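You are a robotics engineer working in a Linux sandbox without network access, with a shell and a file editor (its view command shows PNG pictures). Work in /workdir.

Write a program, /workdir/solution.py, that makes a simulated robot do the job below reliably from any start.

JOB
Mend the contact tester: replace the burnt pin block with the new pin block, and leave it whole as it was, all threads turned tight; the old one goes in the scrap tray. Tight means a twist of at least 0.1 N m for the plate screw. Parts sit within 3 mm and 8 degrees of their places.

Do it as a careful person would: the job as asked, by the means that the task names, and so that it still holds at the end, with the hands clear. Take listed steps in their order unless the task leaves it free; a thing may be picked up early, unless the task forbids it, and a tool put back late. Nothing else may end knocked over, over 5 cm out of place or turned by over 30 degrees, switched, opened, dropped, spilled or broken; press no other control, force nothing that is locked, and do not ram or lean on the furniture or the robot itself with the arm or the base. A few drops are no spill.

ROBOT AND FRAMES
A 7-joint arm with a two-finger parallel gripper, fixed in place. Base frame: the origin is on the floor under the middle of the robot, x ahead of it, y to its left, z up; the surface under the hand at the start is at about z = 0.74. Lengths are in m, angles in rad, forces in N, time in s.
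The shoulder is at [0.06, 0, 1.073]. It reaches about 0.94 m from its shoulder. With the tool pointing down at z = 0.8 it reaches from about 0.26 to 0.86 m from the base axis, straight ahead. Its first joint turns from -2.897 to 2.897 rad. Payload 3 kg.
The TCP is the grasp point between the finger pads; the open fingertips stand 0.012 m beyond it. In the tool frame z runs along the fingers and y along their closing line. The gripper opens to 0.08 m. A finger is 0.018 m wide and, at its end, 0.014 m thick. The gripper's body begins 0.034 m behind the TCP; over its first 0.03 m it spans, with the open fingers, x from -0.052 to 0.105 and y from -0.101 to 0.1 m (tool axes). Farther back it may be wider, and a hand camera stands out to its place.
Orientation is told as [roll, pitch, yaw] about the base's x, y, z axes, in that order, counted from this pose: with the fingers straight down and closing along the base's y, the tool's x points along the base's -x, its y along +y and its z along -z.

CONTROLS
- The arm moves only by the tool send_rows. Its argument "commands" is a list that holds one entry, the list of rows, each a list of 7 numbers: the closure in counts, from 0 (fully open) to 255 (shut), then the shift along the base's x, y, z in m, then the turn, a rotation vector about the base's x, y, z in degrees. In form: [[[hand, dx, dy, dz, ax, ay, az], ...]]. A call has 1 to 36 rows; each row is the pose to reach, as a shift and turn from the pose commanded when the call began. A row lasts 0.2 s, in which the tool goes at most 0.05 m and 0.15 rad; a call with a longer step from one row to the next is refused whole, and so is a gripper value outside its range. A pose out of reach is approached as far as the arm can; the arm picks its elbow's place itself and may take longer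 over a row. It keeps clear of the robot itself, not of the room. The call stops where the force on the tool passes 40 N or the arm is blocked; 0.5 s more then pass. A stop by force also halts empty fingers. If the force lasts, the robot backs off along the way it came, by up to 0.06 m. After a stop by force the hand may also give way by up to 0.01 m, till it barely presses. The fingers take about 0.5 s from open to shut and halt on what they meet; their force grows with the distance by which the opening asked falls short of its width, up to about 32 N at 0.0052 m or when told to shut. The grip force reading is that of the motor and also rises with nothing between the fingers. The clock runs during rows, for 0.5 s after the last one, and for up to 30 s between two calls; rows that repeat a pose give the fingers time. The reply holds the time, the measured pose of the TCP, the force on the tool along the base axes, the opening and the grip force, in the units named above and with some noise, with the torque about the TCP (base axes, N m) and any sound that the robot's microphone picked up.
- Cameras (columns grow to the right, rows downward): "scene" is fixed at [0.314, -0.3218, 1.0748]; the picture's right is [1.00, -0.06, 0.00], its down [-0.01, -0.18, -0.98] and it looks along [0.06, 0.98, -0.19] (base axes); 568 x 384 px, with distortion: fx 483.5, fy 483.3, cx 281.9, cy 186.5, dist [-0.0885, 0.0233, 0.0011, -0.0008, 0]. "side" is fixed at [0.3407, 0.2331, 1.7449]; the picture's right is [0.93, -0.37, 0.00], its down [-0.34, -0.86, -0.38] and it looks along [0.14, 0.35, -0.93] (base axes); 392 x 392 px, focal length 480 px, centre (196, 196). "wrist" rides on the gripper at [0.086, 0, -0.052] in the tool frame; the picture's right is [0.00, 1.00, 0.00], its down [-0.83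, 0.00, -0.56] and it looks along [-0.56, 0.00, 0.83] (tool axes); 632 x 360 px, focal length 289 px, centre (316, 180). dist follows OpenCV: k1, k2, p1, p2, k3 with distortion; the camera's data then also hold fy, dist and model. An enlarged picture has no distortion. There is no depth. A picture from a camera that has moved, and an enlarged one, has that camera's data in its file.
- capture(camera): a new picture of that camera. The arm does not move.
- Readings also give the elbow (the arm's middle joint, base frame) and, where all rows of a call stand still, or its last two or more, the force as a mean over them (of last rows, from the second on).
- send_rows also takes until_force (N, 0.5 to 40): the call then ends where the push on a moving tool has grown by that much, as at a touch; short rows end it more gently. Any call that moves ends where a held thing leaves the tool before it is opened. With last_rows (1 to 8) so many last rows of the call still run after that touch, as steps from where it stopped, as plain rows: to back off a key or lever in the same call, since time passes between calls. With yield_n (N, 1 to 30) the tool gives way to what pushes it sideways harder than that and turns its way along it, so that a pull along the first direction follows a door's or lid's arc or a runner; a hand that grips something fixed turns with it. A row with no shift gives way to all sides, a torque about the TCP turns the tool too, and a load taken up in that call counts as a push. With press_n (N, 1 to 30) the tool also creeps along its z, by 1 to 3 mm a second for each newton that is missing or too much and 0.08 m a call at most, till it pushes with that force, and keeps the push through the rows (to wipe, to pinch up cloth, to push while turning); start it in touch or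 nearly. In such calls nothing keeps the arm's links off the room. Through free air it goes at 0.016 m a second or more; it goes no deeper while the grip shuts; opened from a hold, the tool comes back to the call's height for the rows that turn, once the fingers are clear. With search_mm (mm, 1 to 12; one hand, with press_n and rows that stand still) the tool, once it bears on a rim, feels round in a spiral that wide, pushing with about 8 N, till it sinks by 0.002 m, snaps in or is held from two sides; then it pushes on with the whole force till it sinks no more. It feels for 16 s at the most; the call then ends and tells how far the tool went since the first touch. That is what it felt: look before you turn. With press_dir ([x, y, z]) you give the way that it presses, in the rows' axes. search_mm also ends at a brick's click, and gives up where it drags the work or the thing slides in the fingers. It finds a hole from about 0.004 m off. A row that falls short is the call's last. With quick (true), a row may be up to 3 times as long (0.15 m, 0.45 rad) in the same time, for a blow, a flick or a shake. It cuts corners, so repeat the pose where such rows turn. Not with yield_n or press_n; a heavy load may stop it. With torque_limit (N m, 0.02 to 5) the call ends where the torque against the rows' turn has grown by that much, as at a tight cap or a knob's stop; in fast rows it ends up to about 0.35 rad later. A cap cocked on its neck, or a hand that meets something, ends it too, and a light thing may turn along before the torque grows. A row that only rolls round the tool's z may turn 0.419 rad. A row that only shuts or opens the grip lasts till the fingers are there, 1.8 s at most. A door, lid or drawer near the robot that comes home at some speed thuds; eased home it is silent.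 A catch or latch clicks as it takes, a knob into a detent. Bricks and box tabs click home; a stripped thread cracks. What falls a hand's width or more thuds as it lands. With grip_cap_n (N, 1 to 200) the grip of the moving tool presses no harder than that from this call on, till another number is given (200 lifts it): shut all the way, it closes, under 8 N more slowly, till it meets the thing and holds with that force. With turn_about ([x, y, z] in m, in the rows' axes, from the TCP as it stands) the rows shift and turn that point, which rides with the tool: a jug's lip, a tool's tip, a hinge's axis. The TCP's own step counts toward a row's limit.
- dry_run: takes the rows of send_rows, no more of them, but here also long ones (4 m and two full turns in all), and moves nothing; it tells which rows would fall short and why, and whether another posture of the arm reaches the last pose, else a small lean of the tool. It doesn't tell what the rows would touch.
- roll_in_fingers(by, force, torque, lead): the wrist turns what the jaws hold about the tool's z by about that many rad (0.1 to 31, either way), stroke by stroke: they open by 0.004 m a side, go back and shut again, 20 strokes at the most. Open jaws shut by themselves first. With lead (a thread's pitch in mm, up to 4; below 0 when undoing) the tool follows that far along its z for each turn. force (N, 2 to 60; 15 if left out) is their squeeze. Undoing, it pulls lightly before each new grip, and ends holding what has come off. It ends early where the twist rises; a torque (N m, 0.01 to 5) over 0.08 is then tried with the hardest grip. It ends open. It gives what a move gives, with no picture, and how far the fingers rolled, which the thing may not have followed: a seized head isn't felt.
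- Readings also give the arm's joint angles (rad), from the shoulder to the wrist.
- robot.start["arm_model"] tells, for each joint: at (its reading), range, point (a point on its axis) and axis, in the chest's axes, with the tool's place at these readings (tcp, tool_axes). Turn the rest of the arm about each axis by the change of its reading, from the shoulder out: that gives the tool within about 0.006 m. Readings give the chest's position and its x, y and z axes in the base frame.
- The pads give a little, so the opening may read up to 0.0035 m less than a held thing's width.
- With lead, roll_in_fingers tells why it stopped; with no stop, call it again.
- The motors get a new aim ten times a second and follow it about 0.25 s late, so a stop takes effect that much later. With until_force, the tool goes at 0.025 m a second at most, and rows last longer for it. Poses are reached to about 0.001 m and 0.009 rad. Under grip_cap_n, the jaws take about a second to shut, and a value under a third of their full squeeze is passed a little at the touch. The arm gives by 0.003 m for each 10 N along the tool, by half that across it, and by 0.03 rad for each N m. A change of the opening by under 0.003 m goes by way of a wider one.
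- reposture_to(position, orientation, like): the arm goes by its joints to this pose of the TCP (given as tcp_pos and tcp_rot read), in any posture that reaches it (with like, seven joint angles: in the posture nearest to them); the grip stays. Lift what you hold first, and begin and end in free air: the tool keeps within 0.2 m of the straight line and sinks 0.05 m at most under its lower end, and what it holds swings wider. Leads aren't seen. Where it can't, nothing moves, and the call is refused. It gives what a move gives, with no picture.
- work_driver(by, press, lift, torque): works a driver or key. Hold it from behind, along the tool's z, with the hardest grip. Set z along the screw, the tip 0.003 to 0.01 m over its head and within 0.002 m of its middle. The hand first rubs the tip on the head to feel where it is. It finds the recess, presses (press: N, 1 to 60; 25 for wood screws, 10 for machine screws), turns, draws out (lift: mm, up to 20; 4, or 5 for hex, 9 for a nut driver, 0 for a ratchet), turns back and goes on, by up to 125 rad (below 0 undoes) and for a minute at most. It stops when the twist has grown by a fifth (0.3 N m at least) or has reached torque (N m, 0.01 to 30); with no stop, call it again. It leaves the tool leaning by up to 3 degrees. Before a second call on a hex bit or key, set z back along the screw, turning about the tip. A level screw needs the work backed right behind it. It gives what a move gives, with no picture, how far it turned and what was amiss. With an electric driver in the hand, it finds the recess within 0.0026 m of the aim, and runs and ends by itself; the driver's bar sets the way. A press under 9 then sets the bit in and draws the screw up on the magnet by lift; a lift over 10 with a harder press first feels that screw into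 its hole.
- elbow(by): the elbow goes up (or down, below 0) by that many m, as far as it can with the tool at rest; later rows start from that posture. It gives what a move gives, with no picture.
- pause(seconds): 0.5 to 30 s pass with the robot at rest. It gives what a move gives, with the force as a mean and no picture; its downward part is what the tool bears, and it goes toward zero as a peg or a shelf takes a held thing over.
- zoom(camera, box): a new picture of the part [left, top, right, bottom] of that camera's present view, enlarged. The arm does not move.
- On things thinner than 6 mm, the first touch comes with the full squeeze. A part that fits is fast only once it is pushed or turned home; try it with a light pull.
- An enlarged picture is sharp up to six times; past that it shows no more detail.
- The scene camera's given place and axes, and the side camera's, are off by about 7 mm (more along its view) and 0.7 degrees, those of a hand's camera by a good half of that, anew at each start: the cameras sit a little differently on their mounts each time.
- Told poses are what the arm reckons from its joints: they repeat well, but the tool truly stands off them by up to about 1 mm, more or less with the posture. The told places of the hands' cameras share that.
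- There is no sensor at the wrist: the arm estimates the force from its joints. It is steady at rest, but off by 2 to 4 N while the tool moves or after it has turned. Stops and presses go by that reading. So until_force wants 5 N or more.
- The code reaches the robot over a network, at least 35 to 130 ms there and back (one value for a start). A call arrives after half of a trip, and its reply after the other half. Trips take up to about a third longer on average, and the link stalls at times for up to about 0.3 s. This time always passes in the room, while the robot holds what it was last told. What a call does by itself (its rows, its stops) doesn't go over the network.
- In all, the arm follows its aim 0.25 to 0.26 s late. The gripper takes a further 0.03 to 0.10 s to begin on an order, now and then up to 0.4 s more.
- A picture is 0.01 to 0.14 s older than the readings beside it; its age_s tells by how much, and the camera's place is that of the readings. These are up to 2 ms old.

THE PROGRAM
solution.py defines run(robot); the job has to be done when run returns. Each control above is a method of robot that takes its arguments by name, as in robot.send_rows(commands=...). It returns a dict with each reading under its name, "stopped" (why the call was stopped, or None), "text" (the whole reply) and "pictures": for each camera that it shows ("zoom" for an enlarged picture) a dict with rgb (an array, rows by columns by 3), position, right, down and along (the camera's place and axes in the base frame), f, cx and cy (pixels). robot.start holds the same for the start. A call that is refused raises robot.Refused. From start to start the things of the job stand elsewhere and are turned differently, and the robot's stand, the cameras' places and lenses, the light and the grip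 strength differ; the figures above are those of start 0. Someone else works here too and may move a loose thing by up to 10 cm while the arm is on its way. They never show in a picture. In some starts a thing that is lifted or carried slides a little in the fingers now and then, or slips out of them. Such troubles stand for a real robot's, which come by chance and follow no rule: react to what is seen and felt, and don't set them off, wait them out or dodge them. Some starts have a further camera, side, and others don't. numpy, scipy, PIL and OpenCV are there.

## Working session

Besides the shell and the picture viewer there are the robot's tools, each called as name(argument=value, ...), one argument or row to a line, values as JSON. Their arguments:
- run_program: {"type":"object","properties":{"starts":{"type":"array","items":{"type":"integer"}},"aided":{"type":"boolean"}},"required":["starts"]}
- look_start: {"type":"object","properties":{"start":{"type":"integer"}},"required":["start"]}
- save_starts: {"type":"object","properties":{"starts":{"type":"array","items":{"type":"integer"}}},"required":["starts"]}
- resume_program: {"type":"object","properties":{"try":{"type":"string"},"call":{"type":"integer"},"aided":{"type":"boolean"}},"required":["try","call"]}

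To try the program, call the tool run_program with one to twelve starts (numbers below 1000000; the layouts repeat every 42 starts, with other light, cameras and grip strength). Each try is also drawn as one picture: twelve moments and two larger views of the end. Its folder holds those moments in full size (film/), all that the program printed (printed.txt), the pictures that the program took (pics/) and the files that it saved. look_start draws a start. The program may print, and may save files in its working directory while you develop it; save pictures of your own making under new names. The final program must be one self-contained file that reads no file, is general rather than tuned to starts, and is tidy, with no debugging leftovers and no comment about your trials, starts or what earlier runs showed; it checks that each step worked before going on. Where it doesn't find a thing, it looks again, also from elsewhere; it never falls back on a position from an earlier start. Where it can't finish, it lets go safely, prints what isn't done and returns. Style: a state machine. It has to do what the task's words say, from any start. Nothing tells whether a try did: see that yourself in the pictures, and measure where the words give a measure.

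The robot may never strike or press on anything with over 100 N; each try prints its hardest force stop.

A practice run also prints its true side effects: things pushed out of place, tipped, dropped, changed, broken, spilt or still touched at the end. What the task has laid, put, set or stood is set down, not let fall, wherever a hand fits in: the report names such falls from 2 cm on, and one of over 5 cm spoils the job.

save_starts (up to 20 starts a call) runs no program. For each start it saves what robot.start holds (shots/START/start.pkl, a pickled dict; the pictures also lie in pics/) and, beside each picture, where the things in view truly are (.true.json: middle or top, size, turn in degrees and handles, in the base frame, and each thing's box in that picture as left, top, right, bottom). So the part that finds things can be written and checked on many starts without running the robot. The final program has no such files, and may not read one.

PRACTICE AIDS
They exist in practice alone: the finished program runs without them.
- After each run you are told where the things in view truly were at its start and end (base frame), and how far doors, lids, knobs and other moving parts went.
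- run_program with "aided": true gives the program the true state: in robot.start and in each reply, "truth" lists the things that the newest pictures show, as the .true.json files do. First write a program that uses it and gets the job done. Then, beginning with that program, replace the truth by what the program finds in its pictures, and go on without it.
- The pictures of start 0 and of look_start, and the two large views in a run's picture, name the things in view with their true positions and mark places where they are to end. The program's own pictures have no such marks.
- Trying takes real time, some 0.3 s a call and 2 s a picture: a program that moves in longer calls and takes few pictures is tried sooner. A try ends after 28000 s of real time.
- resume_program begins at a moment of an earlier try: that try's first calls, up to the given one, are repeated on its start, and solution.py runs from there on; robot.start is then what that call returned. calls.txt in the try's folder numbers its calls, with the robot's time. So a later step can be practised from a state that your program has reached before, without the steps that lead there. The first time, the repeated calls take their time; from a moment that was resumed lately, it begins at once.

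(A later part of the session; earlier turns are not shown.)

run_program(
  starts=[37,38,4],
)

```text
start 37: the program ran to its end; ended at 820 s after 438 calls; force stops 0; side effects: tr block is still touched; picture: runs/019_start37/film.png
truly, at the start (base frame, m): new pin block middle [0.346, 0.375, 0.758], turned -100.0 degrees; keeper plate middle [0.514, 0.436, 0.8], turned -45.0 degrees; brass spacer middle [0.463, 0.487, 0.811], turned -45.0 degrees; nest plate middle [0.514, 0.436, 0.831], turned -45.0 degrees; plate screw middle [0.463, 0.487, 0.822], turned -45.0 degrees; plate screw middle [0.565, 0.385, 0.822], turned -45.0 degrees; burnt pin block middle [0.531, 0.42, 0.798], turned -45.0 degrees; scrap tray top [0.613, 0.252, 0.744], turned -49.0 degrees; electric cross screwdriver middle [0.706, 0.342, 0.899], turned -45.0 degrees; scrap tray middle [0.613, 0.252, 0.752], turned -49.0 degrees; way bar (green end pushed in: it drives in; red: o middle [0.703, 0.339, 0.848], slid to 0.005 (shut -0.005, open 0.005); electric cross screwdriver shaft middle [0.707, 0.342, 0.795], turned to 0.0 degrees (shut 0.0, open 360.0); cross screwdriver middle [0.768, 0.282, 0.841], turned -45.0 degrees; leaflet middle [0.586, 0.611, 0.873], turned -48.0 degrees
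truly, at the end (base frame, m): new pin block middle [0.531, 0.421, 0.812], turned -45.0 degrees; keeper plate middle [0.323, 0.245, 0.744], turned -45.0 degrees; brass spacer middle [0.28, 0.514, 0.747], turned 0.0 degrees; brass spacer middle [0.337, 0.458, 0.747], turned -45.0 degrees; nest plate middle [0.451, 0.26, 0.752], turned -45.0 degrees; plate screw middle [0.4, 0.311, 0.75], turned 139.0 degrees; plate screw middle [0.501, 0.209, 0.75], turned -70.0 degrees; burnt pin block middle [0.614, 0.252, 0.762], turned -139.0 degrees; scrap tray top [0.613, 0.252, 0.744], turned -49.0 degrees; leaflet middle [0.586, 0.611, 0.873], turned -48.0 degrees; scrap tray middle [0.613, 0.252, 0.752], turned -49.0 degrees; electric cross screwdriver middle [0.71, 0.343, 0.899], turned 127.0 degrees; screw stand middle [0.397, 0.595, 0.749], turned -45.0 degrees; cross screwdriver middle [0.768, 0.282, 0.841], turned -45.0 degrees
truly, parts that move: way bar (green end pushed in: it drives in; red: o slides from -5 (shut) to 5 (open) mm: 5 at the start, -5 to 5 on the way, 5 at the end; electric cross screwdriver shaft turns from 0 (shut) to 360 (open) degrees: 0 at the start, 0 to 7739.4 on the way, 7739.4 at the end
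Trying to fit the new pin block, the keeper plate, the spacers and the nest plate: the new pin block does not go down to its place.
Trying to fit the new pin block, the keeper plate, the spacers and the nest plate: the new pin block does not go down to its place.
Trying to fit the new pin block, the keeper plate, the spacers and the nest plate: the new pin block does not go down to its place.
Trying to fit the new pin block, the keeper plate, the spacers and the nest plate: the new pin block does not go down to its place.
Trying to fit the new pin block, the keeper plate, the spacers and the nest plate: the new pin block does not go down to its place.
Trying to fit the new pin block, the keeper plate, the spacers and the nest plate: the new pin block does not go down to its place.
Not done: fit the new pin block, the keeper plate, the spacers and the nest plate; tighten the plate screws; put the driver back as it stood; inspect the work.
sim 820 real 819 cpu 54 pics 89

start 38: the program ran to its end; ended at 454 s after 218 calls; force stops 0; side effects: none; picture: runs/019_start38/film.png
truly, at the start (base frame, m): new pin block middle [0.944, 0.075, 0.758], turned 93.0 degrees; keeper plate middle [0.822, 0.145, 0.8], turned -90.0 degrees; brass spacer middle [0.822, 0.217, 0.811], turned -90.0 degrees; nest plate middle [0.822, 0.145, 0.831], turned -90.0 degrees; burnt pin block middle [0.822, 0.121, 0.798], turned -90.0 degrees; scrap tray top [0.762, -0.055, 0.744], turned -94.0 degrees
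truly, at the end (base frame, m): new pin block middle [0.944, 0.075, 0.758], turned 93.0 degrees; keeper plate middle [0.592, 0.146, 0.744], turned -90.0 degrees; brass spacer middle [0.712, 0.305, 0.747], turned -90.0 degrees; brass spacer middle [0.672, -0.014, 0.747], turned -90.0 degrees; nest plate middle [0.692, 0.145, 0.752], turned -90.0 degrees; plate screw middle [0.693, 0.218, 0.75], turned -56.0 degrees; plate screw middle [0.692, 0.073, 0.75], turned 121.0 degrees; burnt pin block middle [0.762, -0.055, 0.762], turned 176.0 degrees; scrap tray top [0.762, -0.055, 0.744], turned -94.0 degrees; scrap tray middle [0.762, -0.055, 0.752], turned -94.0 degrees; electric cross screwdriver shaft middle [0.892, -0.058, 0.795], turned to 8997.6 degrees (shut 0.0, open 360.0); way bar (green end pushed in: it drives in; red: o middle [0.898, -0.058, 0.848], slid to 0.005 (shut -0.005, open 0.005); electric cross screwdriver middle [0.894, -0.058, 0.899], turned 91.0 degrees; cross screwdriver middle [0.892, -0.144, 0.841], turned -90.0 degrees; screw stand middle [0.852, 0.34, 0.749], turned -90.0 degrees
truly, parts that move: way bar (green end pushed in: it drives in; red: o slides from -5 (shut) to 5 (open) mm: 5 at the start, -5 to 5 on the way, 5 at the end; electric cross screwdriver shaft turns from 0 (shut) to 360 (open) degrees: 0 at the start, 0 to 8997.6 on the way, 8997.6 at the end
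Trying to fit the new pin block, the keeper plate, the spacers and the nest plate: there is no way to take hold of the new pin block.
Trying to fit the new pin block, the keeper plate, the spacers and the nest plate: there is no way to take hold of the new pin block.
Trying to fit the new pin block, the keeper plate, the spacers and the nest plate: there is no way to take hold of the new pin block.
Trying to fit the new pin block, the keeper plate, the spacers and the nest plate: there is no way to take hold of the new pin block.
Trying to fit the new pin block, the keeper plate, the spacers and the nest plate: there is no way to take hold of the new pin block.
Trying to fit the new pin block, the keeper plate, the spacers and the nest plate: there is no way to take hold of the new pin block.
Not done: fit the new pin block, the keeper plate, the spacers and the nest plate; tighten the plate screws; put the driver back as it stood; inspect the work.
sim 454 real 496 cpu 26 pics 52

start 4: the program ran to its end; ended at 743 s after 338 calls; force stops 0; side effects: none; picture: runs/019_start4/film.png
truly, at the start (base frame, m): new pin block middle [0.516, 0.537, 0.758], turned -7.0 degrees; keeper plate middle [0.585, 0.578, 0.8], turned -45.0 degrees; brass spacer middle [0.534, 0.629, 0.811], turned -45.0 degrees; nest plate middle [0.585, 0.578, 0.831], turned -45.0 degrees; plate screw middle [0.534, 0.629, 0.822], turned -45.0 degrees; burnt pin block middle [0.601, 0.561, 0.798], turned -45.0 degrees; scrap tray top [0.684, 0.394, 0.744], turned -49.0 degrees
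truly, at the end (base frame, m): new pin block middle [0.601, 0.561, 0.798], turned -45.0 degrees; keeper plate middle [0.585, 0.578, 0.8], turned -45.0 degrees; brass spacer middle [0.534, 0.629, 0.811], turned -44.0 degrees; brass spacer middle [0.636, 0.527, 0.811], turned -28.0 degrees; nest plate middle [0.495, 0.487, 0.752], turned -45.0 degrees; plate screw middle [0.444, 0.539, 0.75], turned -180.0 degrees; plate screw middle [0.546, 0.437, 0.75], turned -101.0 degrees; burnt pin block middle [0.684, 0.395, 0.762], turned -138.0 degrees; scrap tray top [0.684, 0.394, 0.744], turned -49.0 degrees; scrap tray middle [0.684, 0.394, 0.752], turned -49.0 degrees; electric cross screwdriver middle [0.778, 0.487, 0.899], turned 135.0 degrees; way bar (green end pushed in: it drives in; red: o middle [0.781, 0.489, 0.848], slid to 0.005 (shut -0.005, open 0.005); electric cross screwdriver shaft middle [0.777, 0.485, 0.795], turned to 7479.5 degrees (shut 0.0, open 360.0); screw stand middle [0.468, 0.737, 0.749], turned -45.0 degrees; cross screwdriver middle [0.838, 0.423, 0.841], turned -45.0 degrees; leaflet middle [0.732, 0.787, 0.873], turned -44.0 degrees
truly, parts that move: way bar (green end pushed in: it drives in; red: o slides from -5 (shut) to 5 (open) mm: 5 at the start, -5 to 5 on the way, 5 at the end; electric cross screwdriver shaft turns from 0 (shut) to 360 (open) degrees: 0 at the start, 0 to 7479.5 on the way, 7479.5 at the end
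Trying to take off the nest plate, the spacers and the keeper plate: the first spacer is no longer in the fingers.
Trying to fit the new pin block, the keeper plate, the spacers and the nest plate: the nest plate is no longer in the fingers.
Trying to fit the new pin block, the keeper plate, the spacers and the nest plate: there is no way to take hold of the nest plate.
Trying to fit the new pin block, the keeper plate, the spacers and the nest plate: there is no way to take hold of the nest plate.
Trying to fit the new pin block, the keeper plate, the spacers and the nest plate: there is no way to take hold of the nest plate.
Trying to fit the new pin block, the keeper plate, the spacers and the nest plate: there is no way to take hold of the nest plate.
Trying to fit the new pin block, the keeper plate, the spacers and the nest plate: there is no way to take hold of the nest plate.
Not done: fit the new pin block, the keeper plate, the spacers and the nest plate; tighten the plate screws; put the driver back as it stood; inspect the work.
sim 742 real 730 cpu 61 pics 86
```

```bash
cd /workdir && wc -l src/*.py && cat src/00_head.py src/10_shape.py src/20_hand.py
```

```text
  113 src/00_head.py
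  136 src/10_shape.py
  167 src/20_hand.py
  246 src/30_view.py
  117 src/40_things.py
  209 src/50_scene.py
  117 src/60_pilot.py
  138 src/65_lookout.py
   96 src/70_handler.py
  194 src/80_driver.py
  194 src/90_job.py
 1727 total
"""Mend the contact tester: swap its burnt pin block for the new one.

The job runs as a state machine (class Job). Things are located by fitting their edges in
the wrist camera's pictures. A pose is a 4 x 4 matrix in the base frame, lengths are in m.
"""
from collections import namedtuple
from enum import Enum
from functools import cached_property, lru_cache
from itertools import product

import cv2
import numpy as np
from scipy.spatial.transform import Rotation

DEG = np.pi / 180
MM = 0.001
TABLE = 0.74
SHOULDER = np.array([0.06, 0.0, 1.073])
WIDEST = 0.08


class Setback(Exception):
    """A step did not have the result it should have."""


# ---------------------------------------------------------------- poses

def shift(x=0.0, y=0.0, z=0.0):
    pose = np.eye(4)
    pose[:3, 3] = x, y, z
    return pose


def turn(x=0.0, y=0.0, z=0.0):
    pose = np.eye(4)
    pose[:3, :3] = cv2.Rodrigues(np.array([x, y, z], float))[0]
    return pose


def flat(x, y, z, yaw):
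    return shift(x, y, z) @ turn(z=yaw)


def nudge(six):
    return shift(*six[:3]) @ turn(*six[3:6])


def inv(pose):
    back = np.eye(4)
    back[:3, :3] = pose[:3, :3].T
    back[:3, 3] = -pose[:3, :3].T @ pose[:3, 3]
    return back


def apply(pose, points):
    return np.asarray(points, float) @ pose[:3, :3].T + pose[:3, 3]


def place_of(pose):
    return pose[:3, 3].copy()


def moved_to(pose, place):
    return shift(*(place - place_of(pose))) @ pose


def raised(pose, height):
    return shift(z=height) @ pose


def swung(pose, about, yaw):
    return flat(*about, yaw) @ shift(*-about) @ pose


def rotvec(pose):
    return Rotation.from_matrix(pose[:3, :3]).as_rotvec()


def yaw_of(pose):
    """The turn about the vertical that remains once the pose's lean is taken out."""
    return np.arctan2(pose[1, 0] - pose[0, 1], pose[0, 0] + pose[1, 1])


def tilt_of(pose):
    return np.arccos(np.clip(pose[2, 2], -1, 1))


def bearing_of(place):
    return np.arctan2(place[1] - SHOULDER[1], place[0] - SHOULDER[0])


def wrap(angle, period=2 * np.pi):
    return (angle + period / 2) % period - period / 2


def norm(vectors):
    return np.linalg.norm(vectors, axis=-1)


def unit(vectors):
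    return vectors / (norm(vectors)[..., None] + 1e-12)


def spread(span, step):
    """Evenly spaced values from -span to span, with zero among them."""
    count = int(np.ceil(span / step - 1e-9))
    return np.linspace(-span, span, 2 * count + 1) if count else np.zeros(1)


def grid(span_x, span_y, step):
    return np.array(list(product(spread(span_x, step), spread(span_y, step), [0.0])))


# ---------------------------------------------------------------- shapes

class Shape:
    """A rigid thing, given in mm.

    boxes: (x0, x1, y0, y1, z0, z1), then the radii of the level and the upright edges, if any;
    rods: upright (x, y, radius, z0, z1);
    rings: rims of holes (x, y, radius, z, +1 if seen from above or -1 if from below);
    lines: level edges (x0, y0, x1, y1, z, +1 or -1 likewise), with a wall's face to their right;
    bulk: boxes (x0, x1, y0, y1, z0, z1) that take up room but show no edges.
    """

    def __init__(self, boxes=(), rods=(), rings=(), lines=(), bulk=(), step=2.5):
        self.boxes = np.array([(*box, 0, 0)[:8] for box in boxes], float).reshape(-1, 8) * MM
        self.rods = np.array(rods, float).reshape(-1, 5) * MM
        self.solids = np.vstack([self.boxes[:, :6], np.array(bulk, float).reshape(-1, 6) * MM])
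        self.step = step * MM
        self.hulls = np.array([*self.solids, *[(x - r, x + r, y - r, y + r, z0, z1)
                                               for x, y, r, z0, z1 in self.rods]])
        self.low, self.high = self.hulls[:, 0::2].min(0), self.hulls[:, 1::2].max(0)
        self.middle, self.radius = (self.low + self.high) / 2, norm(self.high - self.low) / 2
        self.corners = np.array(list(product(*zip(self.low, self.high))))
        rings = np.array(rings, float).reshape(-1, 5) * [MM, MM, MM, MM, 1]
        lines = np.array(lines, float).reshape(-1, 6) * [MM, MM, MM, MM, MM, 1]
        self.rims = np.array([*self._box_rims(), *self._round_rims(rings),
                               *self._line_rims(lines)]).reshape(-1, 13)
        self._flanks = np.array([(x, y, z, side * radius) for x, y, radius, z0, z1 in self.rods
                                 for z in self._along(z0, z1) for side in (1, -1)]).reshape(-1, 4)

    # A rim sample is its place, its direction, the normals of its two faces and its radius.

    def _along(self, start, end):
        count = max(2, int(np.linalg.norm(end - start) / self.step))
        return np.linspace(start, end, count + 2)[1:-1]

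    def _box_rims(self):
        axes = np.eye(3)
        for box, a in product(self.boxes, range(3)):
            radius, corner = box[6:] if a < 2 else box[:5:-1]
            ends = box[:6].reshape(3, 2) + np.outer(np.where(axes[a], corner, radius), [1, -1])
            b, c = (a + 1) % 3, (a + 2) % 3
            for along, i, j in product(self._along(*ends[a]), (0, 1), (0, 1)):
                point = axes[a] * along + axes[b] * ends[b, i] + axes[c] * ends[c, j]
                yield [*point, *axes[a], *axes[b] * (2 * i - 1), *axes[c] * (2 * j - 1), radius]

    def _round_rims(self, rings):
        circles = [(*ring, 0) for ring in rings]
        for x, y, radius, z0, z1 in self.rods:
            circles += [(x, y, radius, z0, -1, 1), (x, y, radius, z1, 1, 1)]
        for x, y, radius, z, facing, outer in circles:
            count = max(16, int(2 * np.pi * radius / self.step))
            for angle in np.arange(count) * 2 * np.pi / count:
                c, s = np.cos(angle), np.sin(angle)
                yield [x + radius * c, y + radius * s, z, -s, c, 0,
                       0, 0, facing, c * outer, s * outer, 0, 0]

    def _line_rims(self, lines):
        for x0, y0, x1, y1, z, facing in lines:
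            c, s = unit(np.array([x1 - x0, y1 - y0]))
            for point in self._along(np.array([x0, y0, z]), np.array([x1, y1, z])):
                yield [*point, c, s, 0, 0, 0, facing, s, -c, 0, 0]

    def edges(self, eye):
        """The points and directions of the edges that face the eye."""
        point, tangent, one, two, radius = np.split(self.rims, [3, 6, 9, 12], axis=1)
        sight = unit(eye - point)
        sees_one, sees_two = (sight * one).sum(1) > 0.02, (sight * two).sum(1) > 0.02
        inner = sees_one & sees_two
        outward = unit(np.cross(tangent, sight))
        outward *= np.sign((outward * (one + two)).sum(1))[:, None]
        outward[inner] = unit(one + two)[inner]
        sharp = (sees_one | sees_two) & ~(inner & (radius[:, 0] > 1.5 * MM))
        toward = (eye - self._flanks[:, :3]) * [1, 1, 0]
        size = self._flanks[:, 3:]
        near = np.clip(np.abs(size) / (norm(toward)[:, None] + 1e-9), 0, 1)
        across = np.cross([0, 0, 1.0], unit(toward)) * np.sqrt(1 - near ** 2)
        flank = self._flanks[:, :3] + size * across + np.abs(size) * near * unit(toward)
        flank = flank[near[:, 0] < 1]
        return (np.vstack([(point + radius * outward)[sharp], flank]),
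                np.vstack([tangent[sharp], np.tile([0, 0, 1.0], (len(flank), 1))]))

    def hides(self, eye, points, grow):
        """Which of the points lie behind this shape, seen from the eye."""
        ray = eye - points
        ray = np.where(np.abs(ray) < 1e-9, 1e-9, ray)

        def crosses(low, high):
            one, two = (low - points) / ray, (high - points) / ray
            enter, leave = np.minimum(one, two).max(1), np.maximum(one, two).min(1)
            return (enter < leave) & (leave > 0) & (enter < 1)

        hidden = np.zeros(len(points), bool)
        if not crosses(self.low - grow, self.high + grow).any():
            return hidden
        for box in self.boxes:
            margin = grow - 0.45 * box[7]
            hidden |= crosses(box[0:6:2] - margin, box[1:6:2] + margin)
        for x, y, radius, z0, z1 in self.rods:
            offset = points[:, :2] - [x, y]
            a, b = (ray[:, :2] ** 2).sum(1), (ray[:, :2] * offset).sum(1)
            square = b * b - a * ((offset ** 2).sum(1) - (radius + grow) ** 2)
            root = np.sqrt(np.maximum(square, 0))
            ends = (np.array([[z0 - grow], [z1 + grow]]) - points[:, 2]) / ray[:, 2]
            enter = np.maximum((-b - root) / a, ends.min(0))
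            leave = np.minimum((-b + root) / a, ends.max(0))
            hidden |= (square > 0) & (enter < leave) & (leave > 0) & (enter < 1)
        return hidden

    def distance(self, points):
        """How far each point is from the shape; zero or less inside it."""
        nearest = np.full(len(points), np.inf)
        for box in self.solids:
            outside = np.maximum(box[0::2] - points, points - box[1::2])
            nearest = np.minimum(nearest, norm(np.maximum(outside, 0)) + np.minimum(outside.max(1), 0))
        for x, y, radius, z0, z1 in self.rods:
            outside = np.column_stack([norm(points[:, :2] - [x, y]) - radius,
                                       np.maximum(z0 - points[:, 2], points[:, 2] - z1)])
            nearest = np.minimum(nearest, norm(np.maximum(outside, 0)) + np.minimum(outside.max(1), 0))
        return nearest

    @lru_cache(maxsize=None)
    def skin(self, spacing):
        """Points spread over the shape's surface."""
        def ticks(low, high):
            return np.linspace(low, high, int(np.ceil((high - low) / spacing)) + 1)

        points = []
        for box in self.solids:
            grid = np.array(list(product(*[ticks(*ends) for ends in box.reshape(3, 2)])))
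            points += list(grid[((grid == box[0::2]) | (grid == box[1::2])).any(1)])
        for x, y, radius, z0, z1 in self.rods:
            points += [(x + radius * np.cos(arc / radius), y + radius * np.sin(arc / radius), z)
                       for arc, z in product(ticks(0, 2 * np.pi * radius), ticks(z0, z1))]
        return np.array(points)


# ---------------------------------------------------------------- the hand and its reach

DOWN = np.diag([-1.0, 1.0, -1.0, 1.0])
CAMERA_PITCH = 34.22 * DEG
CAMERA_PLACE = np.array([0.0864, 0.0, -0.0517])
CAMERA = shift(*CAMERA_PLACE) @ turn(y=-CAMERA_PITCH) @ turn(z=90 * DEG)
PALM = Shape(bulk=[(-29, 29, -102, 102, -105, -35), (-52, -29, -40, 40, -85, -42),
                   (76, 112, -14, 14, -84, -45), (29, 90, -6, 6, -100, -68)])
WRIST = Shape(rods=[(0, 0, 75, -140, -105), (0, 0, 55, -280, -140)])


@lru_cache(maxsize=None)
def fingers(opening_mm, room=0):
    inner = opening_mm / 2
    return Shape([(-half - room, half + room, *sorted([side * inner, side * (inner + thick + room)]), z0, z1)
                  for half, thick, z0, z1 in [(9, 14, -6, 12), (10, 21, -18, -6), (11, 27, -35, -18)]
                  for side in (1, -1)], step=50)


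@lru_cache(maxsize=None)
def hand_spheres(opening_mm, room):
    """The hand as points in the tool frame, each with the room that it needs round it."""
    parts = [(fingers(opening_mm, room).skin(5 * MM), 0.0),
             (PALM.skin(10 * MM), 5 * MM), (WRIST.skin(20 * MM), 12 * MM)]
    return (np.vstack([points for points, _ in parts]),
            np.concatenate([np.full(len(points), need) for points, need in parts]))


def hand_pose(place, yaw, tilt=0.0):
    """Fingers down, camera behind as seen along the yaw; a tilt points the fingers ahead."""
    return flat(*place, yaw) @ turn(y=-tilt) @ DOWN


def camera_pose(place, yaw, pitch):
    """The hand pose that puts the camera at a place, looking ahead by pitch from straight down."""
    return hand_pose(place, yaw, pitch - CAMERA_PITCH) @ shift(*-CAMERA_PLACE)


def hand_yaw(pose):
    """The hand's yaw, counted the way round that the last joint can turn."""
    middle = bearing_of(place_of(pose)) + 45 * DEG
    return middle + wrap(yaw_of(pose @ DOWN) - middle)


def in_reach(pose, spare=0.0):
    shoulder = apply(inv(pose), SHOULDER) + [0, 0, 0.207]
    stretch = np.hypot(norm(shoulder[:2]) - 0.088, shoulder[2])
    twist = hand_yaw(pose) - bearing_of(place_of(pose))
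    return 0.24 < stretch < 0.7175 - spare and -100 * DEG < twist < 190 * DEG


def drawn_in(pose, distance):
    bearing = bearing_of(place_of(pose))
    return shift(-distance * np.cos(bearing), -distance * np.sin(bearing)) @ pose


def between(start, end, fractions):
    """Poses on the straight way from one hand pose to another."""
    def split(pose):
        yaw = hand_yaw(pose)
        return np.array([*place_of(pose), yaw, *rotvec(turn(z=-yaw) @ pose @ DOWN)])

    first, last = split(start), split(end)
    return [flat(*mix[:4]) @ turn(*mix[4:]) @ DOWN for mix in first + np.outer(fractions, last - first)]


def steps_between(start, end, stride, swing):
    middle = between(start, end, [0.5])[0]
    angle = norm(rotvec(inv(start) @ middle)) + norm(rotvec(inv(middle) @ end))
    return max(1, int(np.ceil(max(norm(place_of(end) - place_of(start)) / stride, angle / swing))))


class Arm:
    """Moves the arm, keeps its latest readings and carries the held thing's pose along."""

    ROW_TIME, MOST_ROWS = 0.2, 36
    RISE, SINK, CREEP = 0.025, 0.015, 0.004

    def __init__(self, robot):
        self.robot = robot
        self.held, self.hold = None, None
        self.bias = self.lag = np.eye(4)
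        self.read(robot.start)
        self.gap = self.opening

    def read(self, reply):
        turned = Rotation.from_euler("xyz", reply["tcp_rot"]).as_rotvec()
        self.told = shift(*reply["tcp_pos"]) @ turn(*turned) @ DOWN
        self.force = np.array(reply["ft_force"], float)
        self.twist = reply["wrist_torque"][2]
        self.opening = reply["opening"]
        self.stopped = reply.get("stopped")
        self.reckon(self.bias @ self.told)

    def reckon(self, pose):
        """Takes this as the hand's pose, and counts later readings from it."""
        self.pose, self.bias = pose, pose @ inv(self.told)
        if self.held:
            self.held.pose = pose @ self.hold

    @property
    def aim(self):
        """The pose that the motors were last given; the hand lags a little behind it."""
        return self.pose @ self.lag

    def miss(self, pose):
        """How far the hand is from a pose; a turn counts as it would 0.1 m from the fingers."""
        return norm(place_of(pose) - place_of(self.pose)) + 0.1 * norm(rotvec(inv(pose) @ self.pose))

    def send(self, poses, **options):
        """Runs through the poses, one to a row. Tells whether nothing stopped it."""
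        closure = round(255 * (1 - np.clip(self.gap / WIDEST, 0, 1)))
        for first in range(0, len(poses), self.MOST_ROWS):
            some, aim = poses[first:first + self.MOST_ROWS], self.aim
            rows = [[closure, *(place_of(pose) - place_of(aim)).tolist(), *(rotvec(pose @ inv(aim)) / DEG).tolist()]
                    for pose in some]
            self.read(self.robot.send_rows(commands=[rows], **options))
            arrived = not self.stopped and "press_n" not in options and self.miss(some[-1]) < 1.6 * MM
            self.lag = inv(self.pose) @ between(self.pose, some[-1], [0.75 * arrived])[0]
            if self.held and self.opening < self.gap + 1.5 * MM:
                lost, self.held = self.held, None
                lost.lose()
                raise Setback(f"the {lost.name} is no longer in the fingers")
            if self.stopped:
                return False
        return True

    def follow(self, waypoints, speed):
        """Goes through free air from waypoint to waypoint, starting and ending each leg gently."""
        poses = [self.aim]
        for end in waypoints:
            count = steps_between(poses[-1], end, speed * self.ROW_TIME, 0.12)
            pace = np.cumsum([0.5] + [1] * (count - 1) + [0.4, 0.1])
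            poses += between(poses[-1], end, pace / pace[-1])
        if not self.send(poses[1:]) or self.miss(waypoints[-1]) > 8 * MM:
            raise Setback(f"the hand did not arrive ({self.stopped or 'it fell short'})")

    def settle(self, pose):
        """Takes up a pose close by with care."""
        for _ in range(2):
            if self.miss(pose) > 1.3 * MM:
                self.follow([pose], 0.03)

    def feel(self, end, force=10, creep=4 * MM):
        """Goes slowly to a pose, slower still at the end, or as far as a firm touch."""
        rest, rising = self.force, end[2, 3] > self.pose[2, 3] + 5 * MM
        for _ in range(6):
            before, way = self.miss(end), norm(place_of(end) - place_of(self.pose))
            poses = [self.aim]
            brake = between(self.pose, end, [1 - creep / max(way, creep, 1e-9)])[0]
            for stop, speed in [(brake, self.RISE if rising else self.SINK), (end, self.CREEP)]:
                count = steps_between(poses[-1], stop, speed * self.ROW_TIME, 0.1)
                poses += between(poses[-1], stop, np.arange(1, count + 1) / count)
            if self.send(poses[1:], until_force=force):
                return True
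            if norm(self.force - rest) > 0.8 * force or before - self.miss(end) < 0.2 * MM:
                break
        return False

    def grip(self, gap):
        self.gap = gap
        self.send([self.aim] * 2)

    def press(self, force, rows):
        return self.send([self.aim] * rows, press_n=force, press_dir=[0, 0, -1])
```

```bash
cd /workdir && cat src/30_view.py src/40_things.py
```

```text
# ---------------------------------------------------------------- pictures

# Each colour is a range of log(red / green) and of log(green / blue), counted from the table's.
COLOURS = {
    "blue": (-3.0, -0.35, -3.0, -0.5),
    "red": (0.42, 4.0, -0.7, 0.5),
    "green": (-4.0, -0.4, 0.0, 3.0),
    "gold": (0.04, 0.42, 0.3, 4.0),
    "brown": (0.1, 0.42, 0.08, 0.8),
}
DIRECTIONS = 12


def chroma(rgb):
    return -np.diff(np.log(rgb + 6), axis=-1)


def direction_of(normals):
    return np.rint(np.arctan2(normals[..., 1], normals[..., 0]) * DIRECTIONS / np.pi).astype(int) % DIRECTIONS


class View:
    """One picture of the wrist camera, with the poses at which it was taken."""

    def __init__(self, picture, mount, tint, opening):
        self.rgb = cv2.GaussianBlur(np.asarray(picture["rgb"], np.float32), (0, 0), 0.8)
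        self.size = np.array(self.rgb.shape[1::-1])
        self.focal = picture["f"]
        self.centre = np.array([picture["cx"], picture["cy"]]) - 0.5
        axes = np.column_stack([picture[name] for name in ("right", "down", "along")])
        self.told = shift(*picture["position"]) @ turn(*rotvec(axes))
        self.pose = self.told @ mount
        self.tint = tint
        self.tool = self.told @ inv(CAMERA)
        self.fingers = fingers(round(opening / MM))

    def project(self, points):
        local = apply(inv(self.pose), points)
        return self.centre + self.focal * local[..., :2] / np.maximum(local[..., 2:], 1e-3)

    def cast(self, pixels, height):
        """Where the pixels' lines of sight pass a height."""
        slope = (np.asarray(pixels, float) - self.centre) / self.focal
        ray = slope @ self.pose[:3, :2].T + self.pose[:3, 2]
        return place_of(self.pose) + ray * (height - self.pose[2, 3]) / np.minimum(ray[..., 2:], -0.01)

    def shows(self, pixels, border=3):
        return ((pixels >= border) & (pixels <= self.size - 1 - border)).all(-1)

    def index(self, pixels):
        whole = np.clip(np.rint(pixels), 0, self.size - 1).astype(int)
        return whole[..., 1], whole[..., 0]

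    def coloured(self, colour):
        tone = chroma(self.rgb) - self.tint
        return ((tone > COLOURS[colour][0::2]) & (tone < COLOURS[colour][1::2])).all(-1)

    def covered(self, bodies, grow):
        """The pixels that the bodies, each a shape and its pose, take up."""
        mask = np.zeros(self.rgb.shape[:2], np.uint8)
        for shape, pose in bodies:
            for box in shape.hulls:
                corners = list(product(*(box.reshape(3, 2) + [-grow, grow])))
                pixels = np.clip(self.project(apply(pose, corners)), -1e4, 1e4)
                cv2.fillConvexPoly(mask, cv2.convexHull(np.rint(pixels).astype(np.int32)), 1)
        return mask > 0

    @cached_property
    def gradient(self):
        """The strength and the direction of the change of colour at each pixel."""
        gx, gy = (cv2.Sobel(self.rgb, -1, *order, scale=1 / 8) for order in ((1, 0), (0, 1)))
        xx, xy, yy = (cv2.GaussianBlur((a * b).sum(-1), (0, 0), 0.7)
                      for a, b in ((gx, gx), (gx, gy), (gy, gy)))
        return np.sqrt(np.hypot(xx - yy, 2 * xy)), np.arctan2(2 * xy, xx - yy) / 2

    @cached_property
    def grain(self):
        return max(0.5, float(np.percentile(self.gradient[0], 40)))

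    @cached_property
    def crispness(self):
        """How far the gradient stands out from that round it; the edges of shadows hardly do."""
        return self.gradient[0] - cv2.GaussianBlur(self.gradient[0], (0, 0), 2)

    @cached_property
    def edges(self):
        strength, angle = self.gradient
        gx, gy = ((strength * part(angle) * 20 / self.grain).astype(np.int16) for part in (np.cos, np.sin))
        return (cv2.Canny(gx, gy, 45, 75, L2gradient=True) > 0) & (self.crispness > 0.6 * self.grain)

    def distance_to(self, edges):
        """For each of several directions, how far each pixel is from an edge that runs that way."""
        maps = []
        for angle in np.arange(DIRECTIONS) * np.pi / DIRECTIONS:
            alike = edges & (np.abs(wrap(self.gradient[1] - angle, np.pi)) < 18 * DEG)
            maps.append(cv2.distanceTransform((~alike).astype(np.uint8), cv2.DIST_L2, 3))
        return np.array(maps)

    @cached_property
    def edge_distance(self):
        return self.distance_to(self.edges)

    def traced(self, bodies):
        """The pixels on the edges of the bodies, and on the fingers."""
        mask = self.covered([(self.fingers, self.tool)], MM).astype(np.uint8)
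        for body in bodies:
            points, pixels, normals = self.outline(*body, [other for other in bodies if other is not body])
            strokes = normals[:, ::-1] * [-1, 1] * body[0].step * self.focal / norm(points - place_of(self.pose))[:, None]
            cv2.polylines(mask, np.rint(np.stack([pixels - strokes, pixels + strokes], 1)).astype(np.int32), False, 1, 3)
        return mask > 0

    def outline(self, shape, pose, screens):
        """The edge points of a shape that this picture shows: places, pixels and normals."""
        eye = place_of(self.pose)
        points, tangents = shape.edges(apply(inv(pose), eye))
        points, tangents = apply(pose, points), tangents @ pose[:3, :3].T
        seen = np.flatnonzero(self.shows(self.project(points)))
        for screen, at, grow in [(shape, pose, -0.1 * MM), (self.fingers, self.tool, 0.3 * MM),
                                 *[(*body, -0.3 * MM) for body in screens]]:
            back = inv(at)
            seen = seen[~screen.hides(apply(back, eye), apply(back, points[seen]), grow)]
        pixels = self.project(points[seen])
        along = unit(self.project(points[seen] + tangents[seen] * 1e-4) - pixels)
        return points[seen], pixels, along[:, ::-1] * [-1, 1]

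    def edge_offsets(self, pixels, normals, reach):
        """How far along each normal the likeliest edge lies, and whether there is one."""
        if not len(pixels):
            return np.zeros(0), np.zeros(0, bool)
        steps = np.arange(-reach - 1, reach + 1.1, 0.5)
        across = pixels[:, None] + normals[:, None] * steps[:, None]
        sideways = normals[:, None, ::-1] * [1, -1]
        profile = sum(cv2.remap(self.rgb, (across + side * sideways).astype(np.float32), None,
                                cv2.INTER_CUBIC, borderMode=cv2.BORDER_REPLICATE)
                      for side in (-2.4, -1.2, 0, 1.2, 2.4)) / 5
        slope = norm(profile[:, 2:] - profile[:, :-2])
        before, peak, after, steps = slope[:, :-2], slope[:, 1:-1], slope[:, 2:], steps[2:-2]
        merit = np.sqrt(peak) * np.exp(-1.5 * (steps / reach) ** 2)
        merit *= (peak > before) & (peak >= after) & (peak > 1.8 * self.grain)
        best = np.arange(len(pixels)), merit.argmax(1)
        bend = np.minimum((before - 2 * peak + after)[best], -1e-6)
        return steps[best[1]] + 0.25 * (before - after)[best] / bend, merit[best] > 0

    def support(self, shape, pose, screens):
        """The share of a shape's edges that the picture bears out; all directions count alike."""
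        _, pixels, normals = self.outline(shape, pose, screens)
        offsets, found = self.edge_offsets(pixels, normals, 3)
        at = self.index(pixels + normals * offsets[:, None])
        askew = np.abs(wrap(self.gradient[1][at] - np.arctan2(normals[:, 1], normals[:, 0]), np.pi))
        found &= (np.abs(offsets) < 1.3) & (askew < 25 * DEG) & (self.crispness[at] > 0.3 * self.grain)
        facing = len(shape.edges(apply(inv(pose), place_of(self.pose)))[0])
        borne, whole = (np.linalg.det(some.T @ some) for some in (normals[found], normals))
        return np.sqrt(max(borne, 0) / (whole + 1)) * min(1, 3 * len(pixels) / facing)

    def search(self, shape, poses, offsets, step, screens):
        """Tries each pose at each offset. Gives each at its best offset, the best first."""
        ranked = []
        for pose in poses:
            points, _, normals = self.outline(shape, pose, screens)
            if len(points) < 8:
                continue
            some = slice(None, None, len(points) // 150 * 2 + 1)
            pixels = self.project(points[some] + offsets[:, None])
            distance = self.edge_distance[(direction_of(normals[some]), *self.index(pixels))]
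            leeway = 2 + step * self.focal / norm(points.mean(0) - place_of(self.pose))
            score = (np.clip(1 - distance / leeway, 0, 1) * self.shows(pixels)).mean(1)
            ranked.append((score.max(), shift(*offsets[score.argmax()]) @ pose))
        return [pose for _, pose in sorted(ranked, key=lambda entry: -entry[0])]


def blobs(mask, least):
    """The connected patches of a mask as lists of pixels, the largest first."""
    _, labels, stats, _ = cv2.connectedComponentsWithStats(mask.astype(np.uint8))
    areas = stats[:, cv2.CC_STAT_AREA]
    return [np.argwhere(labels == label)[:, ::-1] for label in np.argsort(-areas)
            if label and areas[label] >= least]


def slack(x=0.0, y=0.0, z=0.0, roll=0.0, pitch=0.0, yaw=0.0):
    """How far a fit may well move a pose, in mm and degrees."""
    return np.array([x * MM, y * MM, z * MM, roll * DEG, pitch * DEG, yaw * DEG])


def fit(views, shape, pose, freedom, screens=(), pivot=None, reaches=(6, 4, 3, 2), mount=slack()):
    """Moves a pose till the shape's edges lie on those in the pictures.

    It moves along and about the pivot's axes. With slack for the mount, the views move too.
    """
    pivot = shift(*place_of(pose)) if pivot is None else pivot
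    local, cameras = inv(pivot) @ pose, [view.pose for view in views]
    scale, change = np.concatenate([freedom, mount]), np.zeros(12)
    frame = pivot
    for reach in reaches:
        slopes, misses = [], []
        for view in views:
            points, pixels, normals = view.outline(shape, frame @ local, screens)
            offsets, found = view.edge_offsets(pixels, normals, reach)
            seen = apply(inv(view.pose), points)
            pull = np.column_stack([normals, -(normals * seen[:, :2]).sum(1) / seen[:, 2]])
            pull *= view.focal / seen[:, 2:]
            push = pull @ (inv(frame) @ view.pose)[:3, :3].T
            slopes.append(np.hstack([push, np.cross(apply(inv(frame), points), push),
                                     -pull, -np.cross(seen, pull)])[found] * scale)
            misses.append(offsets[found])
        slopes, misses, step = np.vstack(slopes), np.concatenate(misses), np.zeros(12)
        for width in np.geomspace(reach, reach / 3, 8):
            weight = (1 + ((misses - slopes @ step) / width) ** 2) ** -2 * (2 / reach) ** 2
            step = np.linalg.solve(slopes.T @ (slopes * weight[:, None]) + np.eye(12),
                                   slopes.T @ (weight * misses) - change)
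        change += step
        frame = pivot @ nudge(change[:6] * freedom)
        for view, camera in zip(views, cameras):
            view.pose = camera @ nudge(change[6:] * mount)
    return frame @ local


class Eye:
    """Takes pictures with the wrist camera, whose seat on the hand is off by the mount."""

    PIXEL = 0.25 * MM

    def __init__(self, robot, arm):
        self.robot, self.arm = robot, arm
        self.mount, self.tint = np.eye(4), np.array([0.03, 0.16])
        self.sample = robot.start["pictures"]["wrist"]

    def develop(self, picture):
        view = View(picture, self.mount, self.tint, self.arm.opening)
        self.arm.reckon(view.tool)
        return view

    def wide(self):
        return self.develop(self.robot.capture(camera="wrist")["pictures"]["wrist"])

    def close(self, points):
        """An enlarged picture that takes in the points."""
        lens = View(self.sample, self.mount, self.tint, self.arm.opening)
        lens.pose = self.arm.pose @ CAMERA @ self.mount
        pixels = np.clip(lens.project(points), 0, lens.size)
        finest = self.PIXEL * lens.focal / norm(points.mean(0) - place_of(lens.pose))
        size = lens.size * np.clip(max(*np.ptp(pixels, axis=0) / lens.size, finest), 0.2, 1)
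        corner = np.clip((pixels.max(0) + pixels.min(0) - size) / 2, 0, lens.size - size)
        box = np.rint([*corner, *(corner + size)]).astype(int).tolist()
        return self.develop(self.robot.zoom(camera="wrist", box=box)["pictures"]["zoom"])


# ---------------------------------------------------------------- the things, in mm

POST_X, POCKET_X = 72, 23.5
POCKET_Z, KEEPER_Z, SPACER_Z, NEST_Z, POST_TOP, SCREW_Z = 40, 56, 64, 78, 82, 88
SCREW_HEAD, SCREW_TRAVEL = 4, 6
TRAY_FLOOR, RACK_FLOOR, RACK_TOP = 4, 6, 70
BAR_Z, BAR_IN, BAR_OUT = 102.5, 21, 31


def both_sides(x0, x1, y0, y1, z0, z1):
    return [(x0, x1, y0, y1, z0, z1), (x0, x1, -y1, -y0, z0, z1)]


def nest_boxes(z):
    return [(-86, 86, -29, 29, z, z + 10), (-59.2, -55.1, -16.1, 16.1, z + 10, z + 19),
            *both_sides(16.1, 38.3, 24.6, 28.7, z + 10, z + 19),
            *both_sides(-50.1, -27.8, 24.6, 28.7, z + 10, z + 19),
            *both_sides(53.3, 59.4, 13, 24.1, z + 10, z + 25)]


def walls(half_x, half_y, thick, z0, z1, x=0):
    return [(x - half_x, x - half_x + thick, -half_y, half_y, z0, z1),
            (x + half_x - thick, x + half_x, -half_y, half_y, z0, z1),
            (x - half_x, x + half_x, -half_y, thick - half_y, z0, z1),
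            (x - half_x, x + half_x, half_y - thick, half_y, z0, z1)]


def rim(half_x, half_y, corner, z, facing):
    sides = [(corner - half_x, -half_y, half_x - corner, -half_y),
             (half_x, corner - half_y, half_x, half_y - corner)]
    return [(*np.multiply(side, sign), z, facing) for side in sides for sign in (1, -1)]


CASE = (-100, 100, -55, 55, 0, POCKET_Z, 2, 2)
WHOLE_TESTER = Shape([CASE, (-86, 86, -20, 20, KEEPER_Z, SPACER_Z), *nest_boxes(NEST_Z)],
                     rings=[(POCKET_X, 0, 7, SCREW_Z, 1)], step=3)
BASE = Shape([CASE], rods=[(x, 0, *size) for x in (POST_X, -POST_X)
                           for size in [(9, POCKET_Z, KEEPER_Z), (6, KEEPER_Z, POST_TOP - 0.5)]],
             bulk=[*walls(16.5, 22.5, 3.9, POCKET_Z, POCKET_Z + 6, POCKET_X), (-118, 118, -10, 10, 0, 7)])
NEST = Shape(nest_boxes(0), rings=[(POCKET_X, 0, 7, 10, 1)],
             bulk=[(x - 5, x + 5, -5, 5, 10, 20) for x in (POST_X, -POST_X)])
KEEPER = Shape([(-86, 86, -20, 20, 0, 8)],
               rings=[(x, 0, radius, z, facing) for z, facing in [(8, 1), (0, -1)]
                      for x, radius in [(POST_X, 6.5), (-POST_X, 6.5), (POCKET_X, 7)]])
SPACER = Shape(rods=[(0, 0, 10.35, 0.3, 14)], rings=[(0, 0, 7.2, 14, 1), (0, 0, 7.2, 0.3, -1)], step=1.5)
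BLOCK = Shape([(-12, 12, -18, 18, 0, 16, 1, 1)], bulk=[(-3, 3, -4.5, 4.5, 16, 36)], step=1.5)
PINS = Shape([(-2, 2, -3.3, 3.3, 17, 35.5)], step=1.5)
SCREW = Shape(rods=[(0, 0, 5.5, 0, 2.6)], step=1)
TRAY = Shape(lines=[*rim(45, 37.5, 12, 24, 1), *rim(44, 36.5, 12, 1, -1)],
             bulk=[*walls(45, 37.5, 4, 0, 25), (-45, 45, -37, 37, 0, TRAY_FLOOR)])
STAND = Shape([(-36, 36, -18, 18, 0, 8, 1, 1)], rods=[(x, 0, 4.85, 8, 18) for x in (18, -18)])
LEAFLET = Shape([(-210, 210, 0, 297, -2, 0)], step=6,
                lines=[(-200, 130, 200, 130, 0, 1), *[(x, 8, x, 250, 0, 1) for x in (-101, 0, 101)]])
DRIVER = Shape([(-20.6, 20.6, -20.5, 20.5, 112.2, 219.9, 4.5, 5)],
               rods=[(0, 0, 14.4, 94, 112), (0, 0, 3.25, 10, 84)], bulk=[(-1, 1, -1, 1, 0, 10)])
RACK_BLOCK = (-52.5, 137.5, -35, 35, 0, RACK_TOP)
RACK = Shape([RACK_BLOCK], rings=[(0, 0, 5.3, RACK_TOP, 1)], bulk=[(66, 106, -20, 20, RACK_TOP, 198)], step=4)
FULL_RACK = Shape([RACK_BLOCK, (-20.6, 20.6, -20.5, 20.5, 118, 226, 4.5, 5)], step=4)


def grasps(width, yaws, tip_height, tilts, alongs=(0,), cost=0.0):
    """Ways to hold a thing from above, each as (cost, hand pose in the thing's frame, width).

    The fingertips end tip_height over the thing's foot, a distance along from its middle.
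    """
    for yaw, tilt, along in product(np.multiply(yaws, DEG), np.multiply(tilts, DEG), alongs):
        height = tip_height + 12 * np.cos(tilt) + 9 * abs(np.sin(tilt))
        place = np.array([along * abs(np.cos(yaw)), along * abs(np.sin(yaw)), height]) * MM
        yield cost + 3 * abs(tilt) + 0.1 * abs(along), hand_pose(place, yaw, tilt), width * MM


TILTS = (0, 15, -15, 30, -30, 45, -45, 60, -60, 90, -90, 120, -120)
NEST_GRASPS = [*grasps(58, (0, 180), 1.5, TILTS[:3], (-6,))]
KEEPER_GRASPS = [*grasps(40, (0, 180), 1.2, TILTS[:3], (-4,))]
SPACER_GRASPS = [*grasps(20, range(0, 360, 45), 1.5, TILTS)]
BLOCK_GRASPS = [grasp for tip_height, cost in [(2, 0.0), (7, 0.1)] for grasp in
                [*grasps(24, (90, 270), tip_height, TILTS, (0, 6, -6, 11, -11), cost),
                 *grasps(36, (0, 180), tip_height, TILTS, (0, 6, -6), cost + 0.3)]]
DRIVER_GRASPS = [(0.03 * tilt, hand_pose((0, 0, 199 * MM), yaw * DEG, tilt * DEG), 42 * MM)
                 for yaw in range(0, 360, 90) for tilt in (*range(0, 44, 4), 48, 56, 64)]


UPRIGHT, ON_SIDE, ON_END, OVERTURNED = np.eye(4), turn(y=90 * DEG), turn(x=90 * DEG), turn(x=np.pi)


class Thing:
    """Something on the table; its pose is None while it is not known.

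    It looks the same after a turn by its period, it can lie on the table in each of its rests,
    its colour is centred on its core, and its mark is a detail that tells its top from its foot.
    """

    def __init__(self, name, shape, colour=None, period=360, holds=(), rests=(UPRIGHT,), core=None, mark=None):
        self.name, self.shape, self.colour, self.mark = name, shape, colour, mark
        self.period = period * DEG
        self.grasps = holds
        self.rests = [raised(rest, -apply(rest, shape.corners)[:, 2].min()) for rest in rests]
        self.core = shape.hulls[0].reshape(3, 2).mean(1) if core is None else np.array(core) * MM
        self.pose = None
        self.last_place = None

    def reversals(self, pose):
        """The poses in which the thing's body takes up the same room, turned over or end for end."""
        return [pose @ shift(*self.core) @ turn(*axis) @ shift(*-self.core) for axis in np.pi * np.eye(3)]

    def lose(self):
        if self.pose is not None:
            self.pose, self.last_place = None, self.middle()

    def middle(self):
        return apply(self.pose, self.core)

    def box(self, margin, pose=None):
        corners = self.shape.corners + margin * np.sign(self.shape.corners - self.shape.middle)
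        return apply(self.pose if pose is None else pose, corners)
```

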